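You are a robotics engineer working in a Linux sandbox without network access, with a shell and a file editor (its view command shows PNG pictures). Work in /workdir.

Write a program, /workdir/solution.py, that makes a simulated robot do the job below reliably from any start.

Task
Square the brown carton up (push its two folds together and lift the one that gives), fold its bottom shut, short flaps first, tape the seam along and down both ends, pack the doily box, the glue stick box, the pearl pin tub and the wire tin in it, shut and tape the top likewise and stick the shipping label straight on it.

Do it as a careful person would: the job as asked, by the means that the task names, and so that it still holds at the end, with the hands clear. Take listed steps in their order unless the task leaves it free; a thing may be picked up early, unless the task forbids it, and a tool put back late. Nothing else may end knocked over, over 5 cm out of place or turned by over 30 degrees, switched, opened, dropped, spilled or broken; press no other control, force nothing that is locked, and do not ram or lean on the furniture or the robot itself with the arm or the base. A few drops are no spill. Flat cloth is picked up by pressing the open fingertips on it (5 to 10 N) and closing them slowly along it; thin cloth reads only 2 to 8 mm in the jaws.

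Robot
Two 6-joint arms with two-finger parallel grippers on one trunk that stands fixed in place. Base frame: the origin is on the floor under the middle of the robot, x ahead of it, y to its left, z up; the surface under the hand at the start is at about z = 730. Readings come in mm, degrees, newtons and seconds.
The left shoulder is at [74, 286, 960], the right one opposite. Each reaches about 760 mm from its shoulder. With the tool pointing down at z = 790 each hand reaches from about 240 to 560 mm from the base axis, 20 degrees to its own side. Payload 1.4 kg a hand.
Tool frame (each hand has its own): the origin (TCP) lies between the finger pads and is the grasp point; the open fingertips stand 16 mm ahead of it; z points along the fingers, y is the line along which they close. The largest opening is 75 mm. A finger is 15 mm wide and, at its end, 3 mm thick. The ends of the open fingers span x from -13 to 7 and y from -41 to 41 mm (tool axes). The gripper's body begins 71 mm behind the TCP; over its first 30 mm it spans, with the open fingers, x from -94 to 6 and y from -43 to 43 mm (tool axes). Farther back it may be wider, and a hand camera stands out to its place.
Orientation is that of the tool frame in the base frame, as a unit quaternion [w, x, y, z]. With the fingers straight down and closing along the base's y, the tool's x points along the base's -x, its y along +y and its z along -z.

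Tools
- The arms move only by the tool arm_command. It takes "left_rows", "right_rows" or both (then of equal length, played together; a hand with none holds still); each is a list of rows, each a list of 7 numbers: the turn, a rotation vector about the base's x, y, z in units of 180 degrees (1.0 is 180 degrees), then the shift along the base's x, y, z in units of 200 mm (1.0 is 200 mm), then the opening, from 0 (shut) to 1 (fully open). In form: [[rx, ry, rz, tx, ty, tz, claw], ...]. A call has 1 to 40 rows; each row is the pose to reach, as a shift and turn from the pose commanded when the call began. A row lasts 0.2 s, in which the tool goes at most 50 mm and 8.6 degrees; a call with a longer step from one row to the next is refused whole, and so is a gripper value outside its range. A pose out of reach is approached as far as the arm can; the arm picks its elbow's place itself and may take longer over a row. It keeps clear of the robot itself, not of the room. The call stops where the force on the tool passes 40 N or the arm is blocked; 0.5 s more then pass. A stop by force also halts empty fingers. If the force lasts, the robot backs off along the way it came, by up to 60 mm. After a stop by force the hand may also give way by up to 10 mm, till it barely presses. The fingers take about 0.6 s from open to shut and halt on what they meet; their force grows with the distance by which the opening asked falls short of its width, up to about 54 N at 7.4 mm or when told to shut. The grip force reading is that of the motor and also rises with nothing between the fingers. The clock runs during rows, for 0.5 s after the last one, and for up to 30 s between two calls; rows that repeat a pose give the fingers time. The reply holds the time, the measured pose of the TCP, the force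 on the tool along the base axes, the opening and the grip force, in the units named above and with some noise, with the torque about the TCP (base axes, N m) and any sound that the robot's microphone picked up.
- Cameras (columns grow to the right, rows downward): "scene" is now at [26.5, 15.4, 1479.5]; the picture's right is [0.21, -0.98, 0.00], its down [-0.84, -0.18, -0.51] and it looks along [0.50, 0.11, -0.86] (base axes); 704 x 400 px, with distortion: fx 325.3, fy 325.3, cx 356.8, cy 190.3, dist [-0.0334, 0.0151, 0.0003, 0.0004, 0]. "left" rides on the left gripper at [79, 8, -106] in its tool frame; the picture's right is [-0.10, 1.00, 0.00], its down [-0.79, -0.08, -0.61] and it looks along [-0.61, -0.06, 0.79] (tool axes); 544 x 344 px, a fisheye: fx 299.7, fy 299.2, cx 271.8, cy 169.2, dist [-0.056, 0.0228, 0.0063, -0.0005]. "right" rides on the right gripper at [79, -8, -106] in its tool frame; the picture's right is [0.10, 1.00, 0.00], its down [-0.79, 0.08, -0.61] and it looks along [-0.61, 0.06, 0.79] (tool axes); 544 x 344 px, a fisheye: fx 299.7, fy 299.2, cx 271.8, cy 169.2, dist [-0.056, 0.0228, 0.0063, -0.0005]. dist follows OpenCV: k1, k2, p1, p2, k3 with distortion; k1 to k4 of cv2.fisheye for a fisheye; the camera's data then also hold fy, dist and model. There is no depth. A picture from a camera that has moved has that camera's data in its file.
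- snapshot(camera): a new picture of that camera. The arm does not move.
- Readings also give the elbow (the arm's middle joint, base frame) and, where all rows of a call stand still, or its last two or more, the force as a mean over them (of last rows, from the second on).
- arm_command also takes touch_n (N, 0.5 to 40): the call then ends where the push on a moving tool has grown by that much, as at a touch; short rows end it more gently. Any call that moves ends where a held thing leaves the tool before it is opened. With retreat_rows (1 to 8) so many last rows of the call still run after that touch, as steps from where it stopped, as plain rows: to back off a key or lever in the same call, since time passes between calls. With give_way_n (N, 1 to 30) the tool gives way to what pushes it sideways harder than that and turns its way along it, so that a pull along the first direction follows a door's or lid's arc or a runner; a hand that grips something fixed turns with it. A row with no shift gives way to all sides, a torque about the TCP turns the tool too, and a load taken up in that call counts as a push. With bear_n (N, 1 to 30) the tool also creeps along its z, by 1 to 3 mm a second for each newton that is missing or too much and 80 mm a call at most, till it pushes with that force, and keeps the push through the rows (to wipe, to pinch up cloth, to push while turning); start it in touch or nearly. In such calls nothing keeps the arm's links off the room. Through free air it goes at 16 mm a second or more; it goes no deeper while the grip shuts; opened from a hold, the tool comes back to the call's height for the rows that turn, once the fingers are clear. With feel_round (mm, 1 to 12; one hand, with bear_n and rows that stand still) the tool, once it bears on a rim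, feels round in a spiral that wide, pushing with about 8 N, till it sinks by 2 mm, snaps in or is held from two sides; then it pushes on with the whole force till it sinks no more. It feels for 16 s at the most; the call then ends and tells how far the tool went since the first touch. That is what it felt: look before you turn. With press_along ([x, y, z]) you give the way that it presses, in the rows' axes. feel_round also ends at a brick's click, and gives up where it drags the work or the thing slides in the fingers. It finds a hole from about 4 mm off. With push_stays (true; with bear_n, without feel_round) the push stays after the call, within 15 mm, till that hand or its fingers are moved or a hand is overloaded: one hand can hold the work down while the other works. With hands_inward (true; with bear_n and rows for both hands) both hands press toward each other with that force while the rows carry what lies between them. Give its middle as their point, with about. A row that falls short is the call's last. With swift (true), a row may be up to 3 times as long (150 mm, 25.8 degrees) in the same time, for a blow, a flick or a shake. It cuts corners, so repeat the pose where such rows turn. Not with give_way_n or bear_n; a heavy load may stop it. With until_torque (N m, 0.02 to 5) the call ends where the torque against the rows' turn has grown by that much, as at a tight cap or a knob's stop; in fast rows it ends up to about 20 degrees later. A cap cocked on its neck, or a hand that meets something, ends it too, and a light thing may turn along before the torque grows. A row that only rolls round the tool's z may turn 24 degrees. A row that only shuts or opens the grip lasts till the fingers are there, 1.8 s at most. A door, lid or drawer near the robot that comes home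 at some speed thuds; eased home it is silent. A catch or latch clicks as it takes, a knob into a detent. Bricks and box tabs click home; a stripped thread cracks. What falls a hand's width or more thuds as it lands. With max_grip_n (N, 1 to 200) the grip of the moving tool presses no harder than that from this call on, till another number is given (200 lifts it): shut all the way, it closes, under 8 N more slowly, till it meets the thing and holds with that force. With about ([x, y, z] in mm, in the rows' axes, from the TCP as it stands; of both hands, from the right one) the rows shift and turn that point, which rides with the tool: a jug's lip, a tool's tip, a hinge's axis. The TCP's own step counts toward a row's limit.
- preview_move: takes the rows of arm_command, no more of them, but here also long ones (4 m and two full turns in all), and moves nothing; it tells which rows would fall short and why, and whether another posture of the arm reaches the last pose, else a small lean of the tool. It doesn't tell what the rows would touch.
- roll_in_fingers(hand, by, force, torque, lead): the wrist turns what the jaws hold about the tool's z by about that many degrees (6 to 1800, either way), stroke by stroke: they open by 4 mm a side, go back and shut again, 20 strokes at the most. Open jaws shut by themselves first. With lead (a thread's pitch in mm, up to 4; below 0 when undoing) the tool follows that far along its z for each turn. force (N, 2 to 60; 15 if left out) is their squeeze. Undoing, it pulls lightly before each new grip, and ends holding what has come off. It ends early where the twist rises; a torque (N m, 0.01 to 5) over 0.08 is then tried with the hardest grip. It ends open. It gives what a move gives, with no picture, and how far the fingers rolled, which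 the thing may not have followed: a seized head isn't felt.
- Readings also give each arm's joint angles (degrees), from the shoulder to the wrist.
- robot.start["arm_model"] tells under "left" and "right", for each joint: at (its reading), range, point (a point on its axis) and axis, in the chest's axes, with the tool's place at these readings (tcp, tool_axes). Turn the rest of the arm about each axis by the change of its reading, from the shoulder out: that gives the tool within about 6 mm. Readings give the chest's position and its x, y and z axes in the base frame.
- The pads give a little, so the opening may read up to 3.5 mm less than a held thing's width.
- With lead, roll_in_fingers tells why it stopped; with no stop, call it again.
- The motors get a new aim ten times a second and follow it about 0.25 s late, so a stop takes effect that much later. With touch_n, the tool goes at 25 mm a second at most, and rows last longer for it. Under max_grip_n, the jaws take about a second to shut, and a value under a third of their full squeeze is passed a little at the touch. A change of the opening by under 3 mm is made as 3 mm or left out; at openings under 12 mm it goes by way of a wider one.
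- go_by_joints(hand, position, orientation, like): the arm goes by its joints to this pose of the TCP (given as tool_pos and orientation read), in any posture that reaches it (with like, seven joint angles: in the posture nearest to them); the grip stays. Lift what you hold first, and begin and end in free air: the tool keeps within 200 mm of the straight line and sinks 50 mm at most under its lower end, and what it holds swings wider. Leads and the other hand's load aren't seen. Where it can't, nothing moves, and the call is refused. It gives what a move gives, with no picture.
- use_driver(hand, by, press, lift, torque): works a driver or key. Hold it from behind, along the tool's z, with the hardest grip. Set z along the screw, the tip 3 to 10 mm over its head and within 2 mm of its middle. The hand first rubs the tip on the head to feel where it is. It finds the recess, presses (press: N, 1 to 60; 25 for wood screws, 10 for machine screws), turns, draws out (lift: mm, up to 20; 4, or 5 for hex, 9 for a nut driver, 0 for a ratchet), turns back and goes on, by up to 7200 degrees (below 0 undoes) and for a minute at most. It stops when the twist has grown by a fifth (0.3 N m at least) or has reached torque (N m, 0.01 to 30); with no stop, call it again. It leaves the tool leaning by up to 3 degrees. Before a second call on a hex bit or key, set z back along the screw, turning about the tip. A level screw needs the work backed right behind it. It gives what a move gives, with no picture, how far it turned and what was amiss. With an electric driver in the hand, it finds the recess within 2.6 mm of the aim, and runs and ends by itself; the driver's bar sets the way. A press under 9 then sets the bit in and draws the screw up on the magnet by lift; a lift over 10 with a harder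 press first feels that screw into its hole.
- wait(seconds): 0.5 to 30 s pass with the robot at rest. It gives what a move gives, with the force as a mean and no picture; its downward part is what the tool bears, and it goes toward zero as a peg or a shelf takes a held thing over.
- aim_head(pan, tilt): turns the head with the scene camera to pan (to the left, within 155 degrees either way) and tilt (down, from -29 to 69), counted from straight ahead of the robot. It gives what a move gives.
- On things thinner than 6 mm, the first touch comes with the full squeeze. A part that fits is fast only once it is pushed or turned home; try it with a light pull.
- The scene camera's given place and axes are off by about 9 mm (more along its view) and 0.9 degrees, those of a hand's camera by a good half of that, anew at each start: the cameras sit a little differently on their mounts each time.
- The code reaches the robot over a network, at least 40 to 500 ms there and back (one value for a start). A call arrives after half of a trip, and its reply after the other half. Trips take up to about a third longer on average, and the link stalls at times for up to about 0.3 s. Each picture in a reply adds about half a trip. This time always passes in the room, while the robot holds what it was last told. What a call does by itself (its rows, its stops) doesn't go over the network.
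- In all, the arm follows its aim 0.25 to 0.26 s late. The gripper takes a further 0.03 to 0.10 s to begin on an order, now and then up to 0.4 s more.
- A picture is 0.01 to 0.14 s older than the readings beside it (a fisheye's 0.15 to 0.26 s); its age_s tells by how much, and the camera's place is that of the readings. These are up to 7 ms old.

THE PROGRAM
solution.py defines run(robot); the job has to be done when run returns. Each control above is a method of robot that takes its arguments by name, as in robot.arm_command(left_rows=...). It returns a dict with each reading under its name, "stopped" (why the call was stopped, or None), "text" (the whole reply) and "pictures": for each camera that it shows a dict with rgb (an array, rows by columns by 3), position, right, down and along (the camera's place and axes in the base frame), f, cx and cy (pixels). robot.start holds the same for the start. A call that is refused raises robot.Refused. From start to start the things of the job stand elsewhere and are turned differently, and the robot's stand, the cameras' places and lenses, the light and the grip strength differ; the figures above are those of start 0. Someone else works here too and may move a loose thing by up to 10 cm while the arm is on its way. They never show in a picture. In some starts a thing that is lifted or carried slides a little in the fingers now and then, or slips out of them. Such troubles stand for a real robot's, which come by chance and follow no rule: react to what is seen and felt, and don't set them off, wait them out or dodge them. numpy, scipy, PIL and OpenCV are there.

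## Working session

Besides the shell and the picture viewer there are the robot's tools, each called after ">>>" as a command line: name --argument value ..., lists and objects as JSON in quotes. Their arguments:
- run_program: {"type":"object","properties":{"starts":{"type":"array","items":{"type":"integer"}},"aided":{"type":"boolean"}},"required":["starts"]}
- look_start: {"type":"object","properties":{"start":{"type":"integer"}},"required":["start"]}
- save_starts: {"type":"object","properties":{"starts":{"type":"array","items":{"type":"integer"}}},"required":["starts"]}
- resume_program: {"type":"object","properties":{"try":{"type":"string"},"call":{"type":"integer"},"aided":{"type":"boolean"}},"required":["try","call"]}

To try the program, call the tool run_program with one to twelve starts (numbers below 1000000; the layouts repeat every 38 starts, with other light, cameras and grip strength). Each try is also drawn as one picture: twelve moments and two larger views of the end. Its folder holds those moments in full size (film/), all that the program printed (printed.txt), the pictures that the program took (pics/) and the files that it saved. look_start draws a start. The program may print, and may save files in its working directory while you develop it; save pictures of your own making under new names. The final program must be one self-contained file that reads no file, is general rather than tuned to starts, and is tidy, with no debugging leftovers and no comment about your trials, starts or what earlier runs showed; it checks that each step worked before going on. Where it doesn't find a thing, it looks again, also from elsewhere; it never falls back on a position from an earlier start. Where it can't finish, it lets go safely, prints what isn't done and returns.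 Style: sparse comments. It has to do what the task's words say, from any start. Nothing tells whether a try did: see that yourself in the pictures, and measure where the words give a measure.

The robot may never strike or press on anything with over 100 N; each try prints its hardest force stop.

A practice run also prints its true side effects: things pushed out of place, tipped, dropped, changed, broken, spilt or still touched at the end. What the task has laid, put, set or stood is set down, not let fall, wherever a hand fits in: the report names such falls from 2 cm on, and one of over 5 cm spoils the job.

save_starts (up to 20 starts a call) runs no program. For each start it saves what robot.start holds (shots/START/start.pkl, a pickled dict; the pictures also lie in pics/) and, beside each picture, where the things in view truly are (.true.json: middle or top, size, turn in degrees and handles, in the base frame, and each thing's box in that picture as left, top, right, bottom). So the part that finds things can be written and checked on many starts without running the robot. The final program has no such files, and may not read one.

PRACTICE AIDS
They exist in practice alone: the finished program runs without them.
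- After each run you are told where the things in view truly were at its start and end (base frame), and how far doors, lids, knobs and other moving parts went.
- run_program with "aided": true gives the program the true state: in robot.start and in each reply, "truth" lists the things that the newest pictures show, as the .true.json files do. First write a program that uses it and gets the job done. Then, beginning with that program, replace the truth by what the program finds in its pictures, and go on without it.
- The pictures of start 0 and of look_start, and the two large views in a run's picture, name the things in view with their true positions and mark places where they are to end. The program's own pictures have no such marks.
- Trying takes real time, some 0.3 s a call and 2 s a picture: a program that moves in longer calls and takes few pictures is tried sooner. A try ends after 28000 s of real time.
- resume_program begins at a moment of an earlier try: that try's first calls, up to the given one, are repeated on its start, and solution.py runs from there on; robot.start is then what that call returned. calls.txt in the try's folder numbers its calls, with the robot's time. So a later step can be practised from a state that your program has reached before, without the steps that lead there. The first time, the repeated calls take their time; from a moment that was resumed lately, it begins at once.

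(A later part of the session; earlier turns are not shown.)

```bash
cd /workdir; python3 -c "
import cv2, numpy as np
im=cv2.imread('shots/2/pics/000_scene.png')
a=cv2.resize(im[10:160,280:470],None,fx=7,fy=7,interpolation=cv2.INTER_CUBIC)
cv2.imwrite('tmp/poster.png',a)
a=cv2.resize(im[110:330,190:620],None,fx=3.5,fy=3.5,interpolation=cv2.INTER_CUBIC)
cv2.imwrite('tmp/tab.png',a)
import json
for i in range(38):
  for c in ('scene','left','right'):
    for t in json.load(open(f'shots/{i}/pics/000_{c}.true.json'))['things']:
        if t['name'] in('label feeder',) or (i in (2,3) and 'carton' in t['name'] and c=='scene'): print(i,c,t)
"
```

```text
1 scene {'name': 'label feeder', 'centre': [575.0, 273.0, 767.0], 'size': [120.0, 118.0, 75.0], 'yaw': -90.0, 'tilt': 0, 'foot_top_z': [730.0, 805.0], 'box': [280, 87, 327, 131]}
1 left {'name': 'label feeder', 'centre': [575.0, 273.0, 767.0], 'size': [120.0, 118.0, 75.0], 'yaw': -90.0, 'tilt': 0, 'foot_top_z': [730.0, 805.0], 'box': [77, 180, 152, 248]}
1 right {'name': 'label feeder', 'centre': [575.0, 273.0, 767.0], 'size': [120.0, 118.0, 75.0], 'yaw': -90.0, 'tilt': 0, 'foot_top_z': [730.0, 805.0], 'box': [480, 229, 543, 290]}
2 scene {'name': 'brown carton', 'centre': [386.0, 0.0, 732.0], 'size': [200.0, 91.0, 4.0], 'yaw': -88.0, 'tilt': 0, 'foot_top_z': [730.0, 733.0]}
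2 scene {'name': 'brown carton inside', 'top': [347.0, -1.0, 803.0], 'size': [188.0, 128.0], 'yaw': -88.0}
2 scene {'name': 'brown carton right bottom flap', 'centre': [315.0, -173.0, 734.0], 'handles': [[287.0, -151.0, 733.0]], 'moves': 'turns', 'axis': [-0.03, 1.0, -0.03], 'pivot': [350.0, -171.0, 734.0], 'now': -0.0, 'shut_open': [90.0, 0.0]}
3 scene {'name': 'brown carton inside', 'top': [388.0, 114.0, 803.0], 'size': [188.0, 128.0], 'yaw': -124.0}
3 scene {'name': 'brown carton left bottom flap', 'centre': [374.0, 160.0, 738.0], 'handles': [[339.0, 157.0, 739.0]], 'moves': 'turns', 'axis': [-0.56, -0.83, 0.03], 'pivot': [403.0, 140.0, 738.0], 'now': 0.0, 'shut_open': [90.0, 0.0], 'box': [305, 235, 351, 278]}
3 scene {'name': 'brown carton front bottom flap', 'centre': [354.0, 137.0, 732.0], 'handles': [[349.0, 179.0, 732.0]], 'moves': 'turns', 'axis': [0.56, 0.83, 0.0], 'pivot': [383.0, 117.0, 732.0], 'now': 0.0, 'shut_open': [90.0, 0.0], 'box': [304, 250, 351, 295]}
3 scene {'name': 'brown carton left wall', 'centre': [438.0, 117.0, 738.0], 'moves': 'turns', 'axis': [-0.83, 0.56, 0.0], 'pivot': [399.0, 59.0, 739.0], 'now': 2.0, 'shut_open': [90.0, 0.0], 'box': [321, 219, 371, 262]}
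3 scene {'name': 'brown carton back bottom flap', 'centre': [275.0, 21.0, 741.0], 'handles': [[235.0, 10.0, 741.0]], 'moves': 'turns', 'axis': [-0.56, -0.83, 0.0], 'pivot': [305.0, 1.0, 741.0], 'now': 0.0, 'shut_open': [90.0, 0.0], 'box': [334, 264, 403, 331]}
3 scene {'name': 'brown carton left top flap', 'centre': [502.0, 73.0, 738.0], 'handles': [[525.0, 58.0, 738.0]], 'moves': 'turns', 'axis': [0.56, 0.83, -0.03], 'pivot': [473.0, 93.0, 738.0], 'now': 0.0, 'shut_open': [90.0, 0.0], 'box': [340, 207, 384, 243]}
3 scene {'name': 'brown carton front top flap', 'centre': [488.0, 46.0, 732.0], 'handles': [[511.0, 31.0, 732.0]], 'moves': 'turns', 'axis': [-0.56, -0.83, 0.0], 'pivot': [459.0, 66.0, 732.0], 'now': 0.0, 'shut_open': [90.0, 0.0], 'box': [355, 207, 385, 243]}
3 scene {'name': 'brown carton back wall', 'centre': [343.0, -24.0, 741.0], 'moves': 'turns', 'axis': [-0.83, 0.56, 0.0], 'pivot': [287.0, -107.0, 739.0], 'now': 178.0, 'shut_open': [90.0, 0.0], 'box': [351, 243, 424, 312]}
3 scene {'name': 'brown carton right bottom flap', 'centre': [262.0, -6.0, 734.0], 'handles': [[252.0, 28.0, 733.0]], 'moves': 'turns', 'axis': [0.56, 0.83, -0.03], 'pivot': [291.0, -26.0, 734.0], 'now': -0.0, 'shut_open': [90.0, 0.0]}
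3 scene {'name': 'brown carton right wall', 'centre': [326.0, -49.0, 734.0], 'moves': 'turns', 'axis': [-0.83, 0.56, 0.0], 'pivot': [365.0, 9.0, 733.0], 'now': 2.0, 'shut_open': [90.0, 0.0]}
5 scene {'name': 'label feeder', 'centre': [591.0, 274.0, 767.0], 'size': [120.0, 118.0, 75.0], 'yaw': -113.0, 'tilt': 0, 'foot_top_z': [730.0, 805.0], 'box': [302, 94, 341, 132]}
5 left {'name': 'label feeder', 'centre': [591.0, 274.0, 767.0], 'size': [120.0, 118.0, 75.0], 'yaw': -113.0, 'tilt': 0, 'foot_top_z': [730.0, 805.0], 'box': [339, 178, 447, 259]}
5 right {'name': 'label feeder', 'centre': [591.0, 274.0, 767.0], 'size': [120.0, 118.0, 75.0], 'yaw': -113.0, 'tilt': 0, 'foot_top_z': [730.0, 805.0], 'box': [516, 216, 573, 280]}
8 scene {'name': 'label feeder', 'centre': [500.0, 320.0, 767.0], 'size': [120.0, 118.0, 75.0], 'yaw': -86.0, 'tilt': 0, 'foot_top_z': [730.0, 805.0], 'box': [263, 170, 317, 222]}
8 left {'name': 'label feeder', 'centre': [500.0, 320.0, 767.0], 'size': [120.0, 118.0, 75.0], 'yaw': -86.0, 'tilt': 0, 'foot_top_z': [730.0, 805.0], 'box': [357, 97, 448, 187]}
8 right {'name': 'label feeder', 'centre': [500.0, 320.0, 767.0], 'size': [120.0, 118.0, 75.0], 'yaw': -86.0, 'tilt': 0, 'foot_top_z': [730.0, 805.0], 'box': [525, 198, 587, 258]}
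10 scene {'name': 'label feeder', 'centre': [520.0, 232.0, 767.0], 'size': [120.0, 118.0, 75.0], 'yaw': -94.0, 'tilt': 0, 'foot_top_z': [730.0, 805.0], 'box': [289, 131, 328, 170]}
10 left {'name': 'label feeder', 'centre': [520.0, 232.0, 767.0], 'size': [120.0, 118.0, 75.0], 'yaw': -94.0, 'tilt': 0, 'foot_top_z': [730.0, 805.0], 'box': [313, 131, 400, 217]}
10 right {'name': 'label feeder', 'centre': [520.0, 232.0, 767.0], 'size': [120.0, 118.0, 75.0], 'yaw': -94.0, 'tilt': 0, 'foot_top_z': [730.0, 805.0], 'box': [506, 188, 571, 251]}
12 scene {'name': 'label feeder', 'centre': [562.0, 321.0, 767.0], 'size': [120.0, 118.0, 75.0], 'yaw': -108.0, 'tilt': 0, 'foot_top_z': [730.0, 805.0], 'box': [265, 34, 324, 98]}
12 left {'name': 'label feeder', 'centre': [562.0, 321.0, 767.0], 'size': [120.0, 118.0, 75.0], 'yaw': -108.0, 'tilt': 0, 'foot_top_z': [730.0, 805.0], 'box': [338, 155, 453, 251]}
12 right {'name': 'label feeder', 'centre': [562.0, 321.0, 767.0], 'size': [120.0, 118.0, 75.0], 'yaw': -108.0, 'tilt': 0, 'foot_top_z': [730.0, 805.0], 'box': [519, 196, 575, 257]}
16 scene {'name': 'label feeder', 'centre': [510.0, 295.0, 767.0], 'size': [120.0, 118.0, 75.0], 'yaw': -97.0, 'tilt': 0, 'foot_top_z': [730.0, 805.0], 'box': [225, 146, 280, 200]}
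16 left {'name': 'label feeder', 'centre': [510.0, 295.0, 767.0], 'size': [120.0, 118.0, 75.0], 'yaw': -97.0, 'tilt': 0, 'foot_top_z': [730.0, 805.0], 'box': [333, 135, 433, 224]}
16 right {'name': 'label feeder', 'centre': [510.0, 295.0, 767.0], 'size': [120.0, 118.0, 75.0], 'yaw': -97.0, 'tilt': 0, 'foot_top_z': [730.0, 805.0], 'box': [551, 166, 604, 227]}
19 scene {'name': 'label feeder', 'centre': [483.0, 319.0, 767.0], 'size': [120.0, 118.0, 75.0], 'yaw': -87.0, 'tilt': 0, 'foot_top_z': [730.0, 805.0], 'box': [239, 100, 294, 154]}
19 left {'name': 'label feeder', 'centre': [483.0, 319.0, 767.0], 'size': [120.0, 118.0, 75.0], 'yaw': -87.0, 'tilt': 0, 'foot_top_z': [730.0, 805.0], 'box': [376, 103, 472, 200]}
19 right {'name': 'label feeder', 'centre': [483.0, 319.0, 767.0], 'size': [120.0, 118.0, 75.0], 'yaw': -87.0, 'tilt': 0, 'foot_top_z': [730.0, 805.0], 'box': [545, 156, 602, 213]}
20 scene {'name': 'label feeder', 'centre': [569.0, 318.0, 767.0], 'size': [120.0, 118.0, 75.0], 'yaw': -90.0, 'tilt': 0, 'foot_top_z': [730.0, 805.0], 'box': [311, 98, 352, 146]}
20 left {'name': 'label feeder', 'centre': [569.0, 318.0, 767.0], 'size': [120.0, 118.0, 75.0], 'yaw': -90.0, 'tilt': 0, 'foot_top_z': [730.0, 805.0], 'box': [344, 160, 448, 260]}
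20 right {'name': 'label feeder', 'centre': [569.0, 318.0, 767.0], 'size': [120.0, 118.0, 75.0], 'yaw': -90.0, 'tilt': 0, 'foot_top_z': [730.0, 805.0], 'box': [556, 205, 603, 265]}
21 scene {'name': 'label feeder', 'centre': [540.0, 308.0, 767.0], 'size': [120.0, 118.0, 75.0], 'yaw': -90.0, 'tilt': 0, 'foot_top_z': [730.0, 805.0], 'box': [256, 97, 311, 151]}
21 left {'name': 'label feeder', 'centre': [540.0, 308.0, 767.0], 'size': [120.0, 118.0, 75.0], 'yaw': -90.0, 'tilt': 0, 'foot_top_z': [730.0, 805.0], 'box': [333, 131, 436, 235]}
21 right {'name': 'label feeder', 'centre': [540.0, 308.0, 767.0], 'size': [120.0, 118.0, 75.0], 'yaw': -90.0, 'tilt': 0, 'foot_top_z': [730.0, 805.0], 'box': [505, 198, 564, 256]}
22 scene {'name': 'label feeder', 'centre': [505.0, 273.0, 767.0], 'size': [120.0, 118.0, 75.0], 'yaw': -90.0, 'tilt': 0, 'foot_top_z': [730.0, 805.0], 'box': [226, 170, 267, 214]}
22 left {'name': 'label feeder', 'centre': [505.0, 273.0, 767.0], 'size': [120.0, 118.0, 75.0], 'yaw': -90.0, 'tilt': 0, 'foot_top_z': [730.0, 805.0], 'box': [366, 154, 463, 241]}
22 right {'name': 'label feeder', 'centre': [505.0, 273.0, 767.0], 'size': [120.0, 118.0, 75.0], 'yaw': -90.0, 'tilt': 0, 'foot_top_z': [730.0, 805.0], 'box': [546, 191, 604, 253]}
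24 scene {'name': 'label feeder', 'centre': [511.0, 280.0, 767.0], 'size': [120.0, 118.0, 75.0], 'yaw': -117.0, 'tilt': 0, 'foot_top_z': [730.0, 805.0], 'box': [185, 138, 229, 199]}
24 left {'name': 'label feeder', 'centre': [511.0, 280.0, 767.0], 'size': [120.0, 118.0, 75.0], 'yaw': -117.0, 'tilt': 0, 'foot_top_z': [730.0, 805.0], 'box': [340, 142, 460, 240]}
24 right {'name': 'label feeder', 'centre': [511.0, 280.0, 767.0], 'size': [120.0, 118.0, 75.0], 'yaw': -117.0, 'tilt': 0, 'foot_top_z': [730.0, 805.0], 'box': [533, 179, 589, 246]}
29 scene {'name': 'label feeder', 'centre': [524.0, 358.0, 767.0], 'size': [120.0, 118.0, 75.0], 'yaw': -70.0, 'tilt': 0, 'foot_top_z': [730.0, 805.0], 'box': [259, 110, 309, 159]}
29 left {'name': 'label feeder', 'centre': [524.0, 358.0, 767.0], 'size': [120.0, 118.0, 75.0], 'yaw': -70.0, 'tilt': 0, 'foot_top_z': [730.0, 805.0], 'box': [339, 134, 447, 230]}
29 right {'name': 'label feeder', 'centre': [524.0, 358.0, 767.0], 'size': [120.0, 118.0, 75.0], 'yaw': -70.0, 'tilt': 0, 'foot_top_z': [730.0, 805.0], 'box': [517, 196, 575, 258]}
31 scene {'name': 'label feeder', 'centre': [519.0, 336.0, 767.0], 'size': [120.0, 118.0, 75.0], 'yaw': -81.0, 'tilt': 0, 'foot_top_z': [730.0, 805.0], 'box': [213, 136, 269, 185]}
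31 left {'name': 'label feeder', 'centre': [519.0, 336.0, 767.0], 'size': [120.0, 118.0, 75.0], 'yaw': -81.0, 'tilt': 0, 'foot_top_z': [730.0, 805.0], 'box': [344, 109, 445, 207]}
31 right {'name': 'label feeder', 'centre': [519.0, 336.0, 767.0], 'size': [120.0, 118.0, 75.0], 'yaw': -81.0, 'tilt': 0, 'foot_top_z': [730.0, 805.0], 'box': [563, 156, 604, 219]}
32 scene {'name': 'label feeder', 'centre': [553.0, 410.0, 767.0], 'size': [120.0, 118.0, 75.0], 'yaw': -93.0, 'tilt': 0, 'foot_top_z': [730.0, 805.0], 'box': [228, 45, 263, 98]}
32 left {'name': 'label feeder', 'centre': [553.0, 410.0, 767.0], 'size': [120.0, 118.0, 75.0], 'yaw': -93.0, 'tilt': 0, 'foot_top_z': [730.0, 805.0], 'box': [378, 150, 467, 234]}
32 right {'name': 'label feeder', 'centre': [553.0, 410.0, 767.0], 'size': [120.0, 118.0, 75.0], 'yaw': -93.0, 'tilt': 0, 'foot_top_z': [730.0, 805.0], 'box': [532, 190, 591, 249]}
33 scene {'name': 'label feeder', 'centre': [588.0, 290.0, 767.0], 'size': [120.0, 118.0, 75.0], 'yaw': -100.0, 'tilt': 0, 'foot_top_z': [730.0, 805.0], 'box': [243, 154, 258, 157]}
33 left {'name': 'label feeder', 'centre': [588.0, 290.0, 767.0], 'size': [120.0, 118.0, 75.0], 'yaw': -100.0, 'tilt': 0, 'foot_top_z': [730.0, 805.0], 'box': [325, 189, 410, 265]}
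33 right {'name': 'label feeder', 'centre': [588.0, 290.0, 767.0], 'size': [120.0, 118.0, 75.0], 'yaw': -100.0, 'tilt': 0, 'foot_top_z': [730.0, 805.0], 'box': [505, 197, 565, 257]}
34 scene {'name': 'label feeder', 'centre': [538.0, 354.0, 767.0], 'size': [120.0, 118.0, 75.0], 'yaw': -84.0, 'tilt': 0, 'foot_top_z': [730.0, 805.0], 'box': [268, 141, 318, 170]}
34 left {'name': 'label feeder', 'centre': [538.0, 354.0, 767.0], 'size': [120.0, 118.0, 75.0], 'yaw': -84.0, 'tilt': 0, 'foot_top_z': [730.0, 805.0], 'box': [335, 117, 435, 225]}
34 right {'name': 'label feeder', 'centre': [538.0, 354.0, 767.0], 'size': [120.0, 118.0, 75.0], 'yaw': -84.0, 'tilt': 0, 'foot_top_z': [730.0, 805.0], 'box': [565, 193, 604, 251]}
36 scene {'name': 'label feeder', 'centre': [505.0, 343.0, 767.0], 'size': [120.0, 118.0, 75.0], 'yaw': -90.0, 'tilt': 0, 'foot_top_z': [730.0, 805.0], 'box': [229, 119, 287, 158]}
36 left {'name': 'label feeder', 'centre': [505.0, 343.0, 767.0], 'size': [120.0, 118.0, 75.0], 'yaw': -90.0, 'tilt': 0, 'foot_top_z': [730.0, 805.0], 'box': [335, 135, 436, 237]}
36 right {'name': 'label feeder', 'centre': [505.0, 343.0, 767.0], 'size': [120.0, 118.0, 75.0], 'yaw': -90.0, 'tilt': 0, 'foot_top_z': [730.0, 805.0], 'box': [571, 150, 604, 208]}
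```

View /workdir/tmp/poster.png

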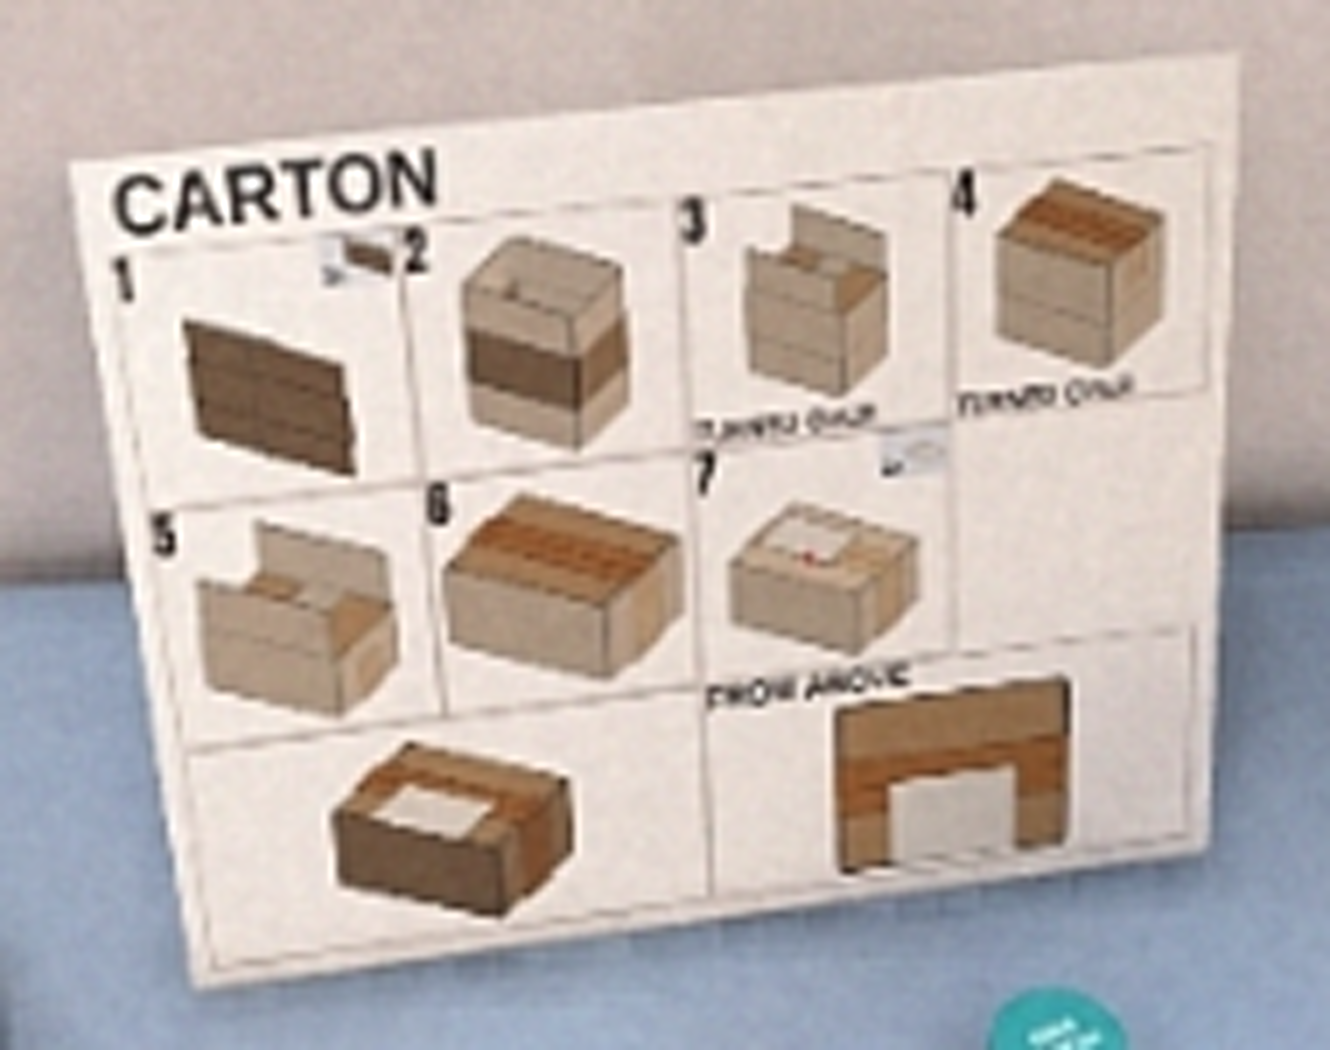

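View /workdir/tmp/tab.png

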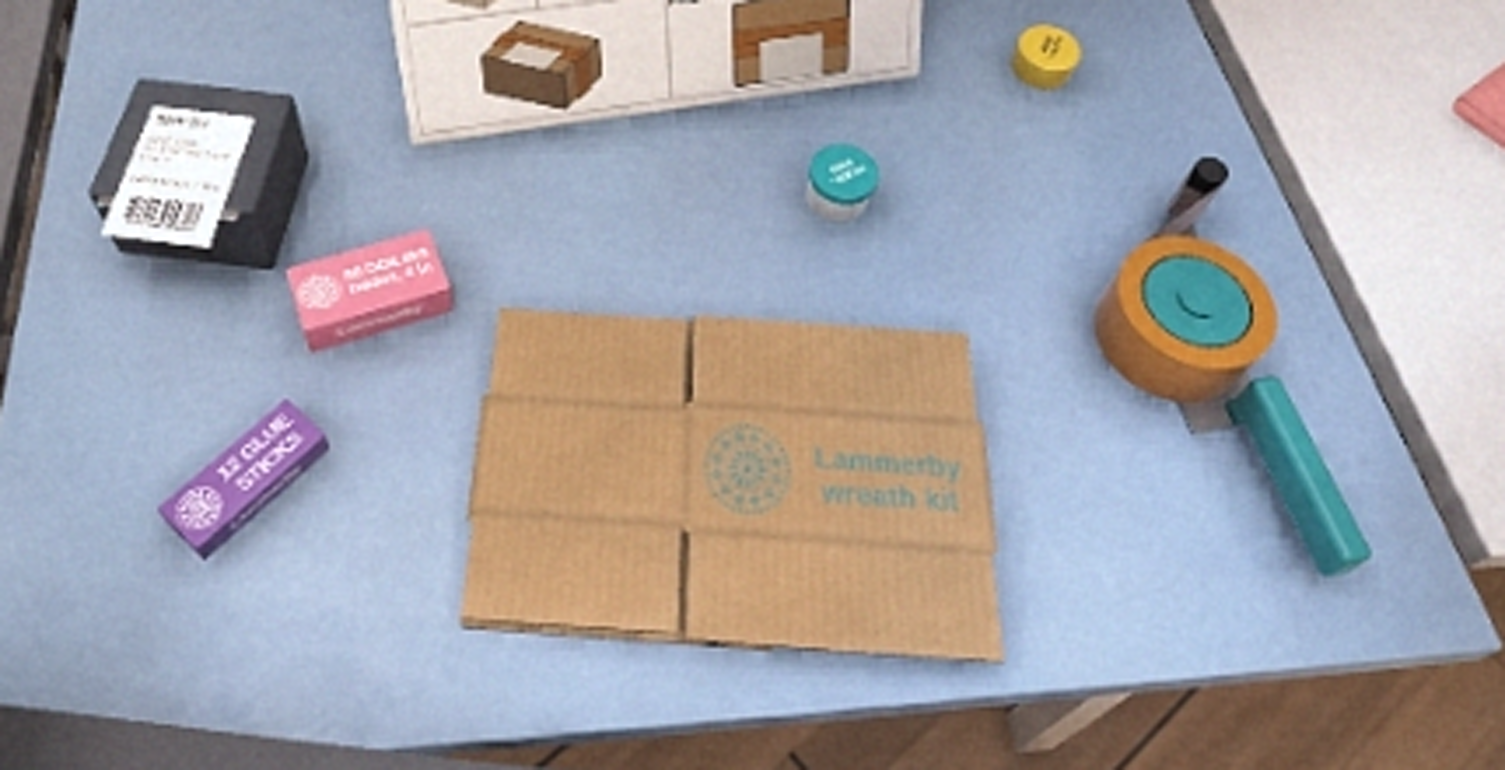

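```bash
cd /workdir; cat > solution.py <<'EOF'
import time, os, sys
import numpy as np
from scipy.spatial.transform import Rotation as Rot

def Rq(q): return Rot.from_quat([q[1],q[2],q[3],q[0]])
DOWN=Rot.from_matrix(np.diag([-1.,1,-1]))

def run(robot):
    print(os.getcwd(), [a for a in dir(robot) if not a.startswith('_')])
    s=robot.start
    print(s.keys())
    cmd={h:[np.array(s[h+'_tool_pos']),Rq(s[h+'_orientation'])] for h in ('left','right')}
    def go(h,p,R,claw=1):
        p0,R0=cmd[h]; p=np.array(p,float)
        rv=(R*R0.inv()).as_rotvec(); d=p-p0
        n=int(max(np.linalg.norm(d)/30,np.degrees(np.linalg.norm(rv))/7))+1
        rows=[list(rv*k/n/np.pi)+list(d*k/n/200)+[claw] for k in range(1,n+1)]
        t=time.time()
        r=robot.arm_command(**{h+'_rows':rows})
        print('go',h,p,n,'real',time.time()-t, list(r.get('pictures',{}).keys()))
        print(r['text'])
        cmd[h]=[p,R]
        return r
    E=lambda *a: Rot.from_euler('xyz',a,degrees=True)
    r=go('right',(440,-390,900),E(0,25,0)*DOWN)
    print(r.keys())
    t=time.time(); r=robot.snapshot(camera='right'); print(time.time()-t, r['text'], r.keys())
    r=go('right',(520,-370,850),E(0,25,0)*DOWN)
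    robot.snapshot(camera='right')
    r=go('right',(440,-400,850),E(0,0,0)*DOWN)
    robot.snapshot(camera='right')
    r=go('left',(450,330,860),E(0,-15,0)*DOWN)
    robot.snapshot(camera='left')
    t=time.time(); r=robot.wait(seconds=1); print(time.time()-t, r['text'])
    r=robot.preview_move(right_rows=[[0,0,0,3,0,0,1]]); print(r)
    r=robot.aim_head(pan=-30,tilt=55); print(r['text'],r.get('pictures',{}).keys())
EOF
```

```text
(no output)
```

>>> run_program --starts '[2]' --aided true

```text
start 2: the program ran to its end; ended at 11 s after 11 calls; force stops 0; side effects: none; picture: runs/004_start2/film.png
truly, at the start (base frame, mm): brown carton middle [386.0, 0.0, 732.0], turned -88.0 degrees; doily box middle [496.0, 194.0, 746.0], turned -64.0 degrees; brown carton inside top [347.0, -1.0, 803.0], turned -88.0 degrees; glue stick box middle [346.0, 247.0, 741.0], turned -36.0 degrees; pearl pin tub middle [630.0, -142.0, 747.0], turned 127.0 degrees; wire tin middle [788.0, -315.0, 743.0], turned 159.0 degrees; shipping label middle [539.0, 330.0, 805.0], turned -91.0 degrees; doily ruffle middle [202.0, 558.0, 769.0], turned -16.0 degrees; doily ruffle middle [285.0, 574.0, 769.0], turned 31.0 degrees; doily ruffle middle [186.0, 643.0, 769.0], turned -157.0 degrees; doily ruffle middle [268.0, 659.0, 769.0], turned -110.0 degrees; ribbon bow middle [390.0, 595.0, 762.0], turned 101.0 degrees; teal tape gun middle [497.0, -400.0, 759.0], turned 16.0 degrees; pick board middle [277.0, 617.0, 743.0], turned -79.0 degrees; doily ruffle middle [351.0, 675.0, 769.0], turned -63.0 degrees; brown carton right bottom flap middle [315.0, -173.0, 734.0], turned to -0.0 degrees (shut 90.0, open 0.0)
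truly, at the end (base frame, mm): brown carton middle [386.0, 0.0, 732.0], turned -88.0 degrees; doily box middle [496.0, 194.0, 746.0], turned -64.0 degrees; brown carton inside top [347.0, -1.0, 803.0], turned -88.0 degrees; glue stick box middle [346.0, 247.0, 741.0], turned -36.0 degrees; pearl pin tub middle [630.0, -142.0, 747.0], turned 127.0 degrees; wire tin middle [788.0, -315.0, 743.0], turned 159.0 degrees; shipping label middle [539.0, 330.0, 805.0], turned -91.0 degrees; label feeder middle [565.0, 330.0, 767.0], turned -91.0 degrees; teal tape gun middle [497.0, -400.0, 759.0], turned 16.0 degrees; ribbon bow middle [390.0, 595.0, 762.0], turned 101.0 degrees; brown carton left top flap middle [463.0, 33.0, 738.0], turned to 0.0 degrees (shut 90.0, open 0.0); brown carton left wall middle [385.0, 30.0, 738.0], turned to 2.0 degrees (shut 90.0, open 0.0); brown carton right bottom flap middle [315.0, -173.0, 734.0], turned to -0.0 degrees (shut 90.0, open 0.0); brown carton right wall middle [392.0, -170.0, 734.0], turned to 2.0 degrees (shut 90.0, open 0.0); brown carton front top flap middle [467.0, 3.0, 732.0], turned to 0.0 degrees (shut 90.0, open 0.0); pick board middle [277.0, 617.0, 743.0], turned -79.0 degrees
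truly, parts that move: brown carton right bottom flap turns from 90 (shut) to 0 (open) degrees: -0 at the start, -0 to -0 on the way, -0 at the end; brown carton right wall turns from 90 (shut) to 0 (open) degrees: 2 at the start, 2 to 2 on the way, 2 at the end; brown carton left top flap turns from 90 (shut) to 0 (open) degrees: 0 at the start, 0 to 0 on the way, 0 at the end; brown carton left wall turns from 90 (shut) to 0 (open) degrees: 2 at the start, 2 to 2 on the way, 2 at the end; brown carton front top flap turns from 90 (shut) to 0 (open) degrees: 0 at the start, 0 to 0 on the way, 0 at the end
: [730.0, 756.0]}, {'name': 'shipping label', 'centre': [539.0, 330.0, 805.0], 'size': [76.0, 114.0, 0.0], 'yaw': -91.0, 'tilt': 0, 'foot_top_z': [804.0, 806.0]}, {'name': 'label feeder', 'centre': [565.0, 330.0, 767.0], 'size': [120.0, 118.0, 75.0], 'yaw': -91.0, 'tilt': 0, 'foot_top_z': [730.0, 805.0]}, {'name': 'teal tape gun', 'centre': [497.0, -400.0, 759.0], 'size': [307.0, 125.0, 58.0], 'yaw': 16.0, 'tilt': 0, 'foot_top_z': [730.0, 788.0], 'handles': [[412.0, -442.0, 759.0]]}, {'name': 'ribbon bow', 'centre': [390.0, 595.0, 762.0], 'size': [66.0, 79.0, 47.0], 'yaw': 101.0, 'tilt': 0, 'foot_top_z': [739.0, 786.0]}, {'name': 'doily ruffle', 'centre': [285.0, 574.0, 769.0], 'size': [51.0, 50.0, 63.0], 'yaw': 31.0, 'tilt': 0, 'foot_top_z': [738.0, 801.0]}, {'name': 'brown carton left top flap', 'centre': [463.0, 33.0, 738.0], 'handles': [[490.0, 34.0, 738.0]], 'moves': 'turns', 'axis': [-0.03, 1.0, -0.03], 'pivot': [427.0, 31.0, 738.0], 'now': 0.0, 'shut_open': [90.0, 0.0]}, {'name': 'brown carton left wall', 'centre': [385.0, 30.0, 738.0], 'moves': 'turns', 'axis': [-1.0, -0.03, 0.0], 'pivot': [388.0, -40.0, 739.0], 'now': 2.0, 'shut_open': [90.0, 0.0]}, {'name':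 'brown carton right bottom flap', 'centre': [315.0, -173.0, 734.0], 'handles': [[287.0, -151.0, 733.0]], 'moves': 'turns', 'axis': [-0.03, 1.0, -0.03], 'pivot': [350.0, -171.0, 734.0], 'now': -0.0, 'shut_open': [90.0, 0.0]}, {'name': 'doily ruffle', 'centre': [202.0, 558.0, 769.0], 'size': [51.0, 50.0, 63.0], 'yaw': -16.0, 'tilt': 0, 'foot_top_z': [738.0, 801.0]}, {'name': 'brown carton right wall', 'centre': [392.0, -170.0, 734.0], 'moves': 'turns', 'axis': [-1.0, -0.03, 0.0], 'pivot': [390.0, -100.0, 733.0], 'now': 2.0, 'shut_open': [90.0, 0.0]}], 'pictures': {}}
time: 10.4
left_tool_pos: [450.3, 329.0, 861.1]
left_orientation: [0.127, 0.003, 0.992, -0.002]
left_ft_force: [-1.4, 0.1, 1.0]
left_moment: [-0.02, -0.03, -0.01]
left_opening: 75.0
left_finger_force: 0.1
left_joint angles: [-4.3, 26.6, 0.0, 98.3, 40.5, 88.7, -4.5]
left_elbow: [198.1, 310.0, 1196.0]
right_tool_pos: [326.3, -468.3, 912.6]
right_orientation: [0.1, 0.003, 0.995, -0.003]
right_ft_force: [1.2, 0.2, 0.2]
right_moment: [0.02, 0.02, -0.01]
right_opening: 75.0
right_finger_force: 0.0
right_joint angles: [-31.3, 10.1, 0.0, 108.1, 51.8, 84.4, -30.5]
right_elbow: [116.9, -333.7, 1220.1]
chest position: [0.1, -0.1, 960.2]
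chest axes: [[1.0, 0.0, 0.0], [0.0, 1.0, 0.0], [0.0, 0.0, 1.0]]
head pan, tilt: [-30.0, 54.9] dict_keys([])
```

```bash
cd /workdir; ls -R runs/004_start2; cat runs/004_start2/calls.txt; cut -c1-260 runs/004_start2/printed.txt | grep -v -E "elbow|chest|moment|finger_force|opening" | head -90
```

```text
runs/004_start2:
calls.txt
film
film.png
pics
printed.txt
solution.py

runs/004_start2/film:
00_0s.png
01_0s.png
02_0s.png
03_7s.png
04_7s.png
05_7s.png
06_7s.png
07_7s.png
08_7s.png
09_11s.png
10_11s.png
11_11s.png

runs/004_start2/pics:
000_left.json
000_left.png
000_right.json
000_right.png
000_scene.json
000_scene.png
002_right.json
002_right.png
004_right.json
004_right.png
006_right.json
006_right.png
009_left.json
009_left.png
1 1.4 s arm_command
2 1.5 s snapshot
3 2.4 s arm_command
4 2.5 s snapshot
5 4.1 s arm_command
6 4.2 s snapshot
7 6.9 s arm_command
8 7.0 s snapshot
9 8.7 s wait
10 8.9 s preview_move
11 10.4 s aim_head
/workdir/runs/004_start2 ['Refused', 'start']
go right [ 440. -390.  900.] 6 real 0.5026438236236572 []
time: 1.4
left_tool_pos: [250.5, 474.8, 1004.0]
left_orientation: [-0.001, -0.003, 1.0, 0.003]
left_ft_force: [1.2, 0.6, -0.6]
left_joint angles: [-36.5, 4.4, 0.0, 94.6, 80.8, 90.4, -36.2]
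right_tool_pos: [395.6, -442.1, 918.7]
right_orientation: [-0.117, -0.001, 0.993, -0.001]
right_ft_force: [-5.0, 2.2, -0.8]
right_joint angles: [-18.8, 44.3, 0.0, 60.9, 87.5, 94.4, -18.4]
right hand out of reach, approached as far as the arm can: row 4 (row 4: joint 4 at its end (1 is at the shoulder); short by 16.0 mm and 3.0 degrees)
right joints allow a turn about the tool's z of: [140.0, -100.0]
head pan, tilt: [5.5, 56.8]
0.6741743087768555 taken dict_keys(['stopped', 'text', 'taken', 'truth', 'pictures'])
go right [ 520. -370.  850.] 4 real 0.31185126304626465 []
time: 2.4
left_tool_pos: [250.5, 474.8, 1004.0]
left_orientation: [-0.001, -0.003, 1.0, 0.003]
left_ft_force: [0.1, 0.2, 1.7]
left_joint angles: [-36.5, 4.4, 0.0, 94.6, 80.8, 90.4, -36.2]
right_tool_pos: [405.0, -439.3, 911.2]
right_orientation: [-0.117, -0.001, 0.993, -0.004]
right_ft_force: [4.7, -1.5, -0.2]
right_joint angles: [-17.9, 46.7, 0.0, 58.5, 87.4, 94.6, -17.5]
right hand out of reach, approached as far as the arm can: row 1 (row 1: joint 4 at its end (1 is at the shoulder); short by 13.0 mm and 0.0 degrees)
right joints allow a turn about the tool's z of: [140.0, -100.0]
head pan, tilt: [5.5, 56.8]
go right [ 440. -400.  850.] 4 real 0.5021681785583496 []
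time: 4.1
left_tool_pos: [250.6, 474.7, 1004.0]
left_orientation: [-0.001, -0.003, 1.0, 0.003]
left_ft_force: [0.8, 0.2, 0.9]
left_joint angles: [-36.5, 4.4, 0.0, 94.6, 80.8, 90.4, -36.2]
right_tool_pos: [326.5, -468.4, 912.7]
right_orientation: [0.1, 0.003, 0.995, -0.003]
right_ft_force: [1.5, -1.6, 0.5]
right_joint angles: [-31.3, 10.1, 0.0, 108.1, 51.8, 84.3, -30.5]
right joints allow a turn about the tool's z of: [160.0, -90.0]
head pan, tilt: [5.5, 56.8]
go left [450. 330. 860.] 10 real 0.8970792293548584 []
time: 6.9
left_tool_pos: [450.2, 329.1, 861.0]
left_orientation: [0.127, 0.003, 0.992, -0.001]
left_ft_force: [-3.7, 0.1, -0.5]
left_joint angles: [-4.3, 26.6, 0.0, 98.4, 40.5, 88.7, -4.5]
right_tool_pos: [326.4, -468.4, 912.6]
right_orientation: [0.1, 0.003, 0.995, -0.003]
right_ft_force: [-0.2, -0.7, 0.1]
right_joint angles: [-31.3, 10.1, 0.0, 108.1, 51.8, 84.4, -30.5]
left joints allow a turn about the tool's z of: [110.0, -120.0]
head pan, tilt: [5.5, 56.8]
0.5096912384033203 time: 8.7
left_tool_pos: [450.2, 329.0, 861.1]
left_orientation: [0.127, 0.003, 0.992, -0.002]
left_ft_force: [-1.4, 0.6, -0.7]
left_mean force: [-1.56, -0.16, 0.07]
left_joint angles: [-4.3, 26.6, 0.0, 98.4, 40.5, 88.7, -4.5]
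right_tool_pos: [326.4, -468.4, 912.6]
right_orientation: [0.1, 0.003, 0.995, -0.003]
right_ft_force: [0.9, 0.0, -0.3]
right_mean force: [0.55, -0.56, -0.08]
right_joint angles: [-31.3, 10.1, 0.0, 108.1, 51.8, 84.4, -30.5]
head pan, tilt: [5.5, 56.8]
{'stopped': None, 'text': 'right hand would fall short: row 1 (row 1: joint 4 at its end (1 is at the shoulder); short by 395.0 mm and 0.0 degrees; no clear posture reaches the last pose from here)', 'right hand would fall short': 'row 1 (row 1: joint 4 at its
time: 10.4
left_tool_pos: [450.3, 329.0, 861.1]
left_orientation: [0.127, 0.003, 0.992, -0.002]
left_ft_force: [-1.4, 0.1, 1.0]
left_joint angles: [-4.3, 26.6, 0.0, 98.3, 40.5, 88.7, -4.5]
right_tool_pos: [326.3, -468.3, 912.6]
right_orientation: [0.1, 0.003, 0.995, -0.003]
right_ft_force: [1.2, 0.2, 0.2]
right_joint angles: [-31.3, 10.1, 0.0, 108.1, 51.8, 84.4, -30.5]
head pan, tilt: [-30.0, 54.9] dict_keys([])
```

View /workdir/runs/004_start2/film.png

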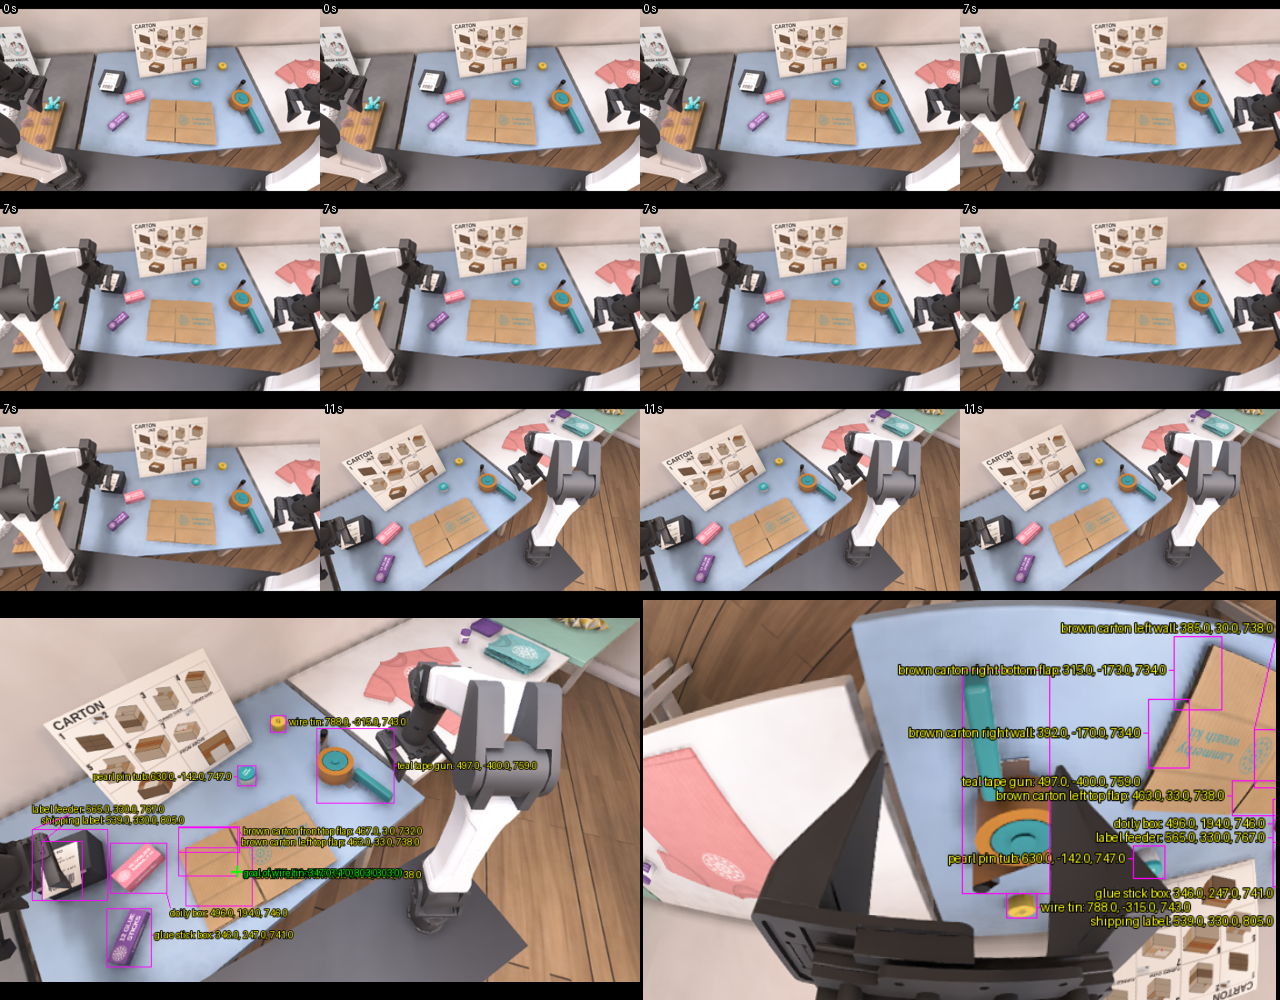

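```bash
cd /workdir; python3 -c "
import cv2, numpy as np
ims=[cv2.imread(f'runs/004_start2/pics/{n}.png') for n in ('002_right','004_right','006_right','009_left')]
m=np.vstack([np.hstack(ims[:2]),np.hstack(ims[2:])])
cv2.imwrite('tmp/a.png',cv2.resize(m,None,fx=1.5,fy=1.5,interpolation=cv2.INTER_CUBIC))
"; pip list 2>/dev/null
```

```text
(no output)
```

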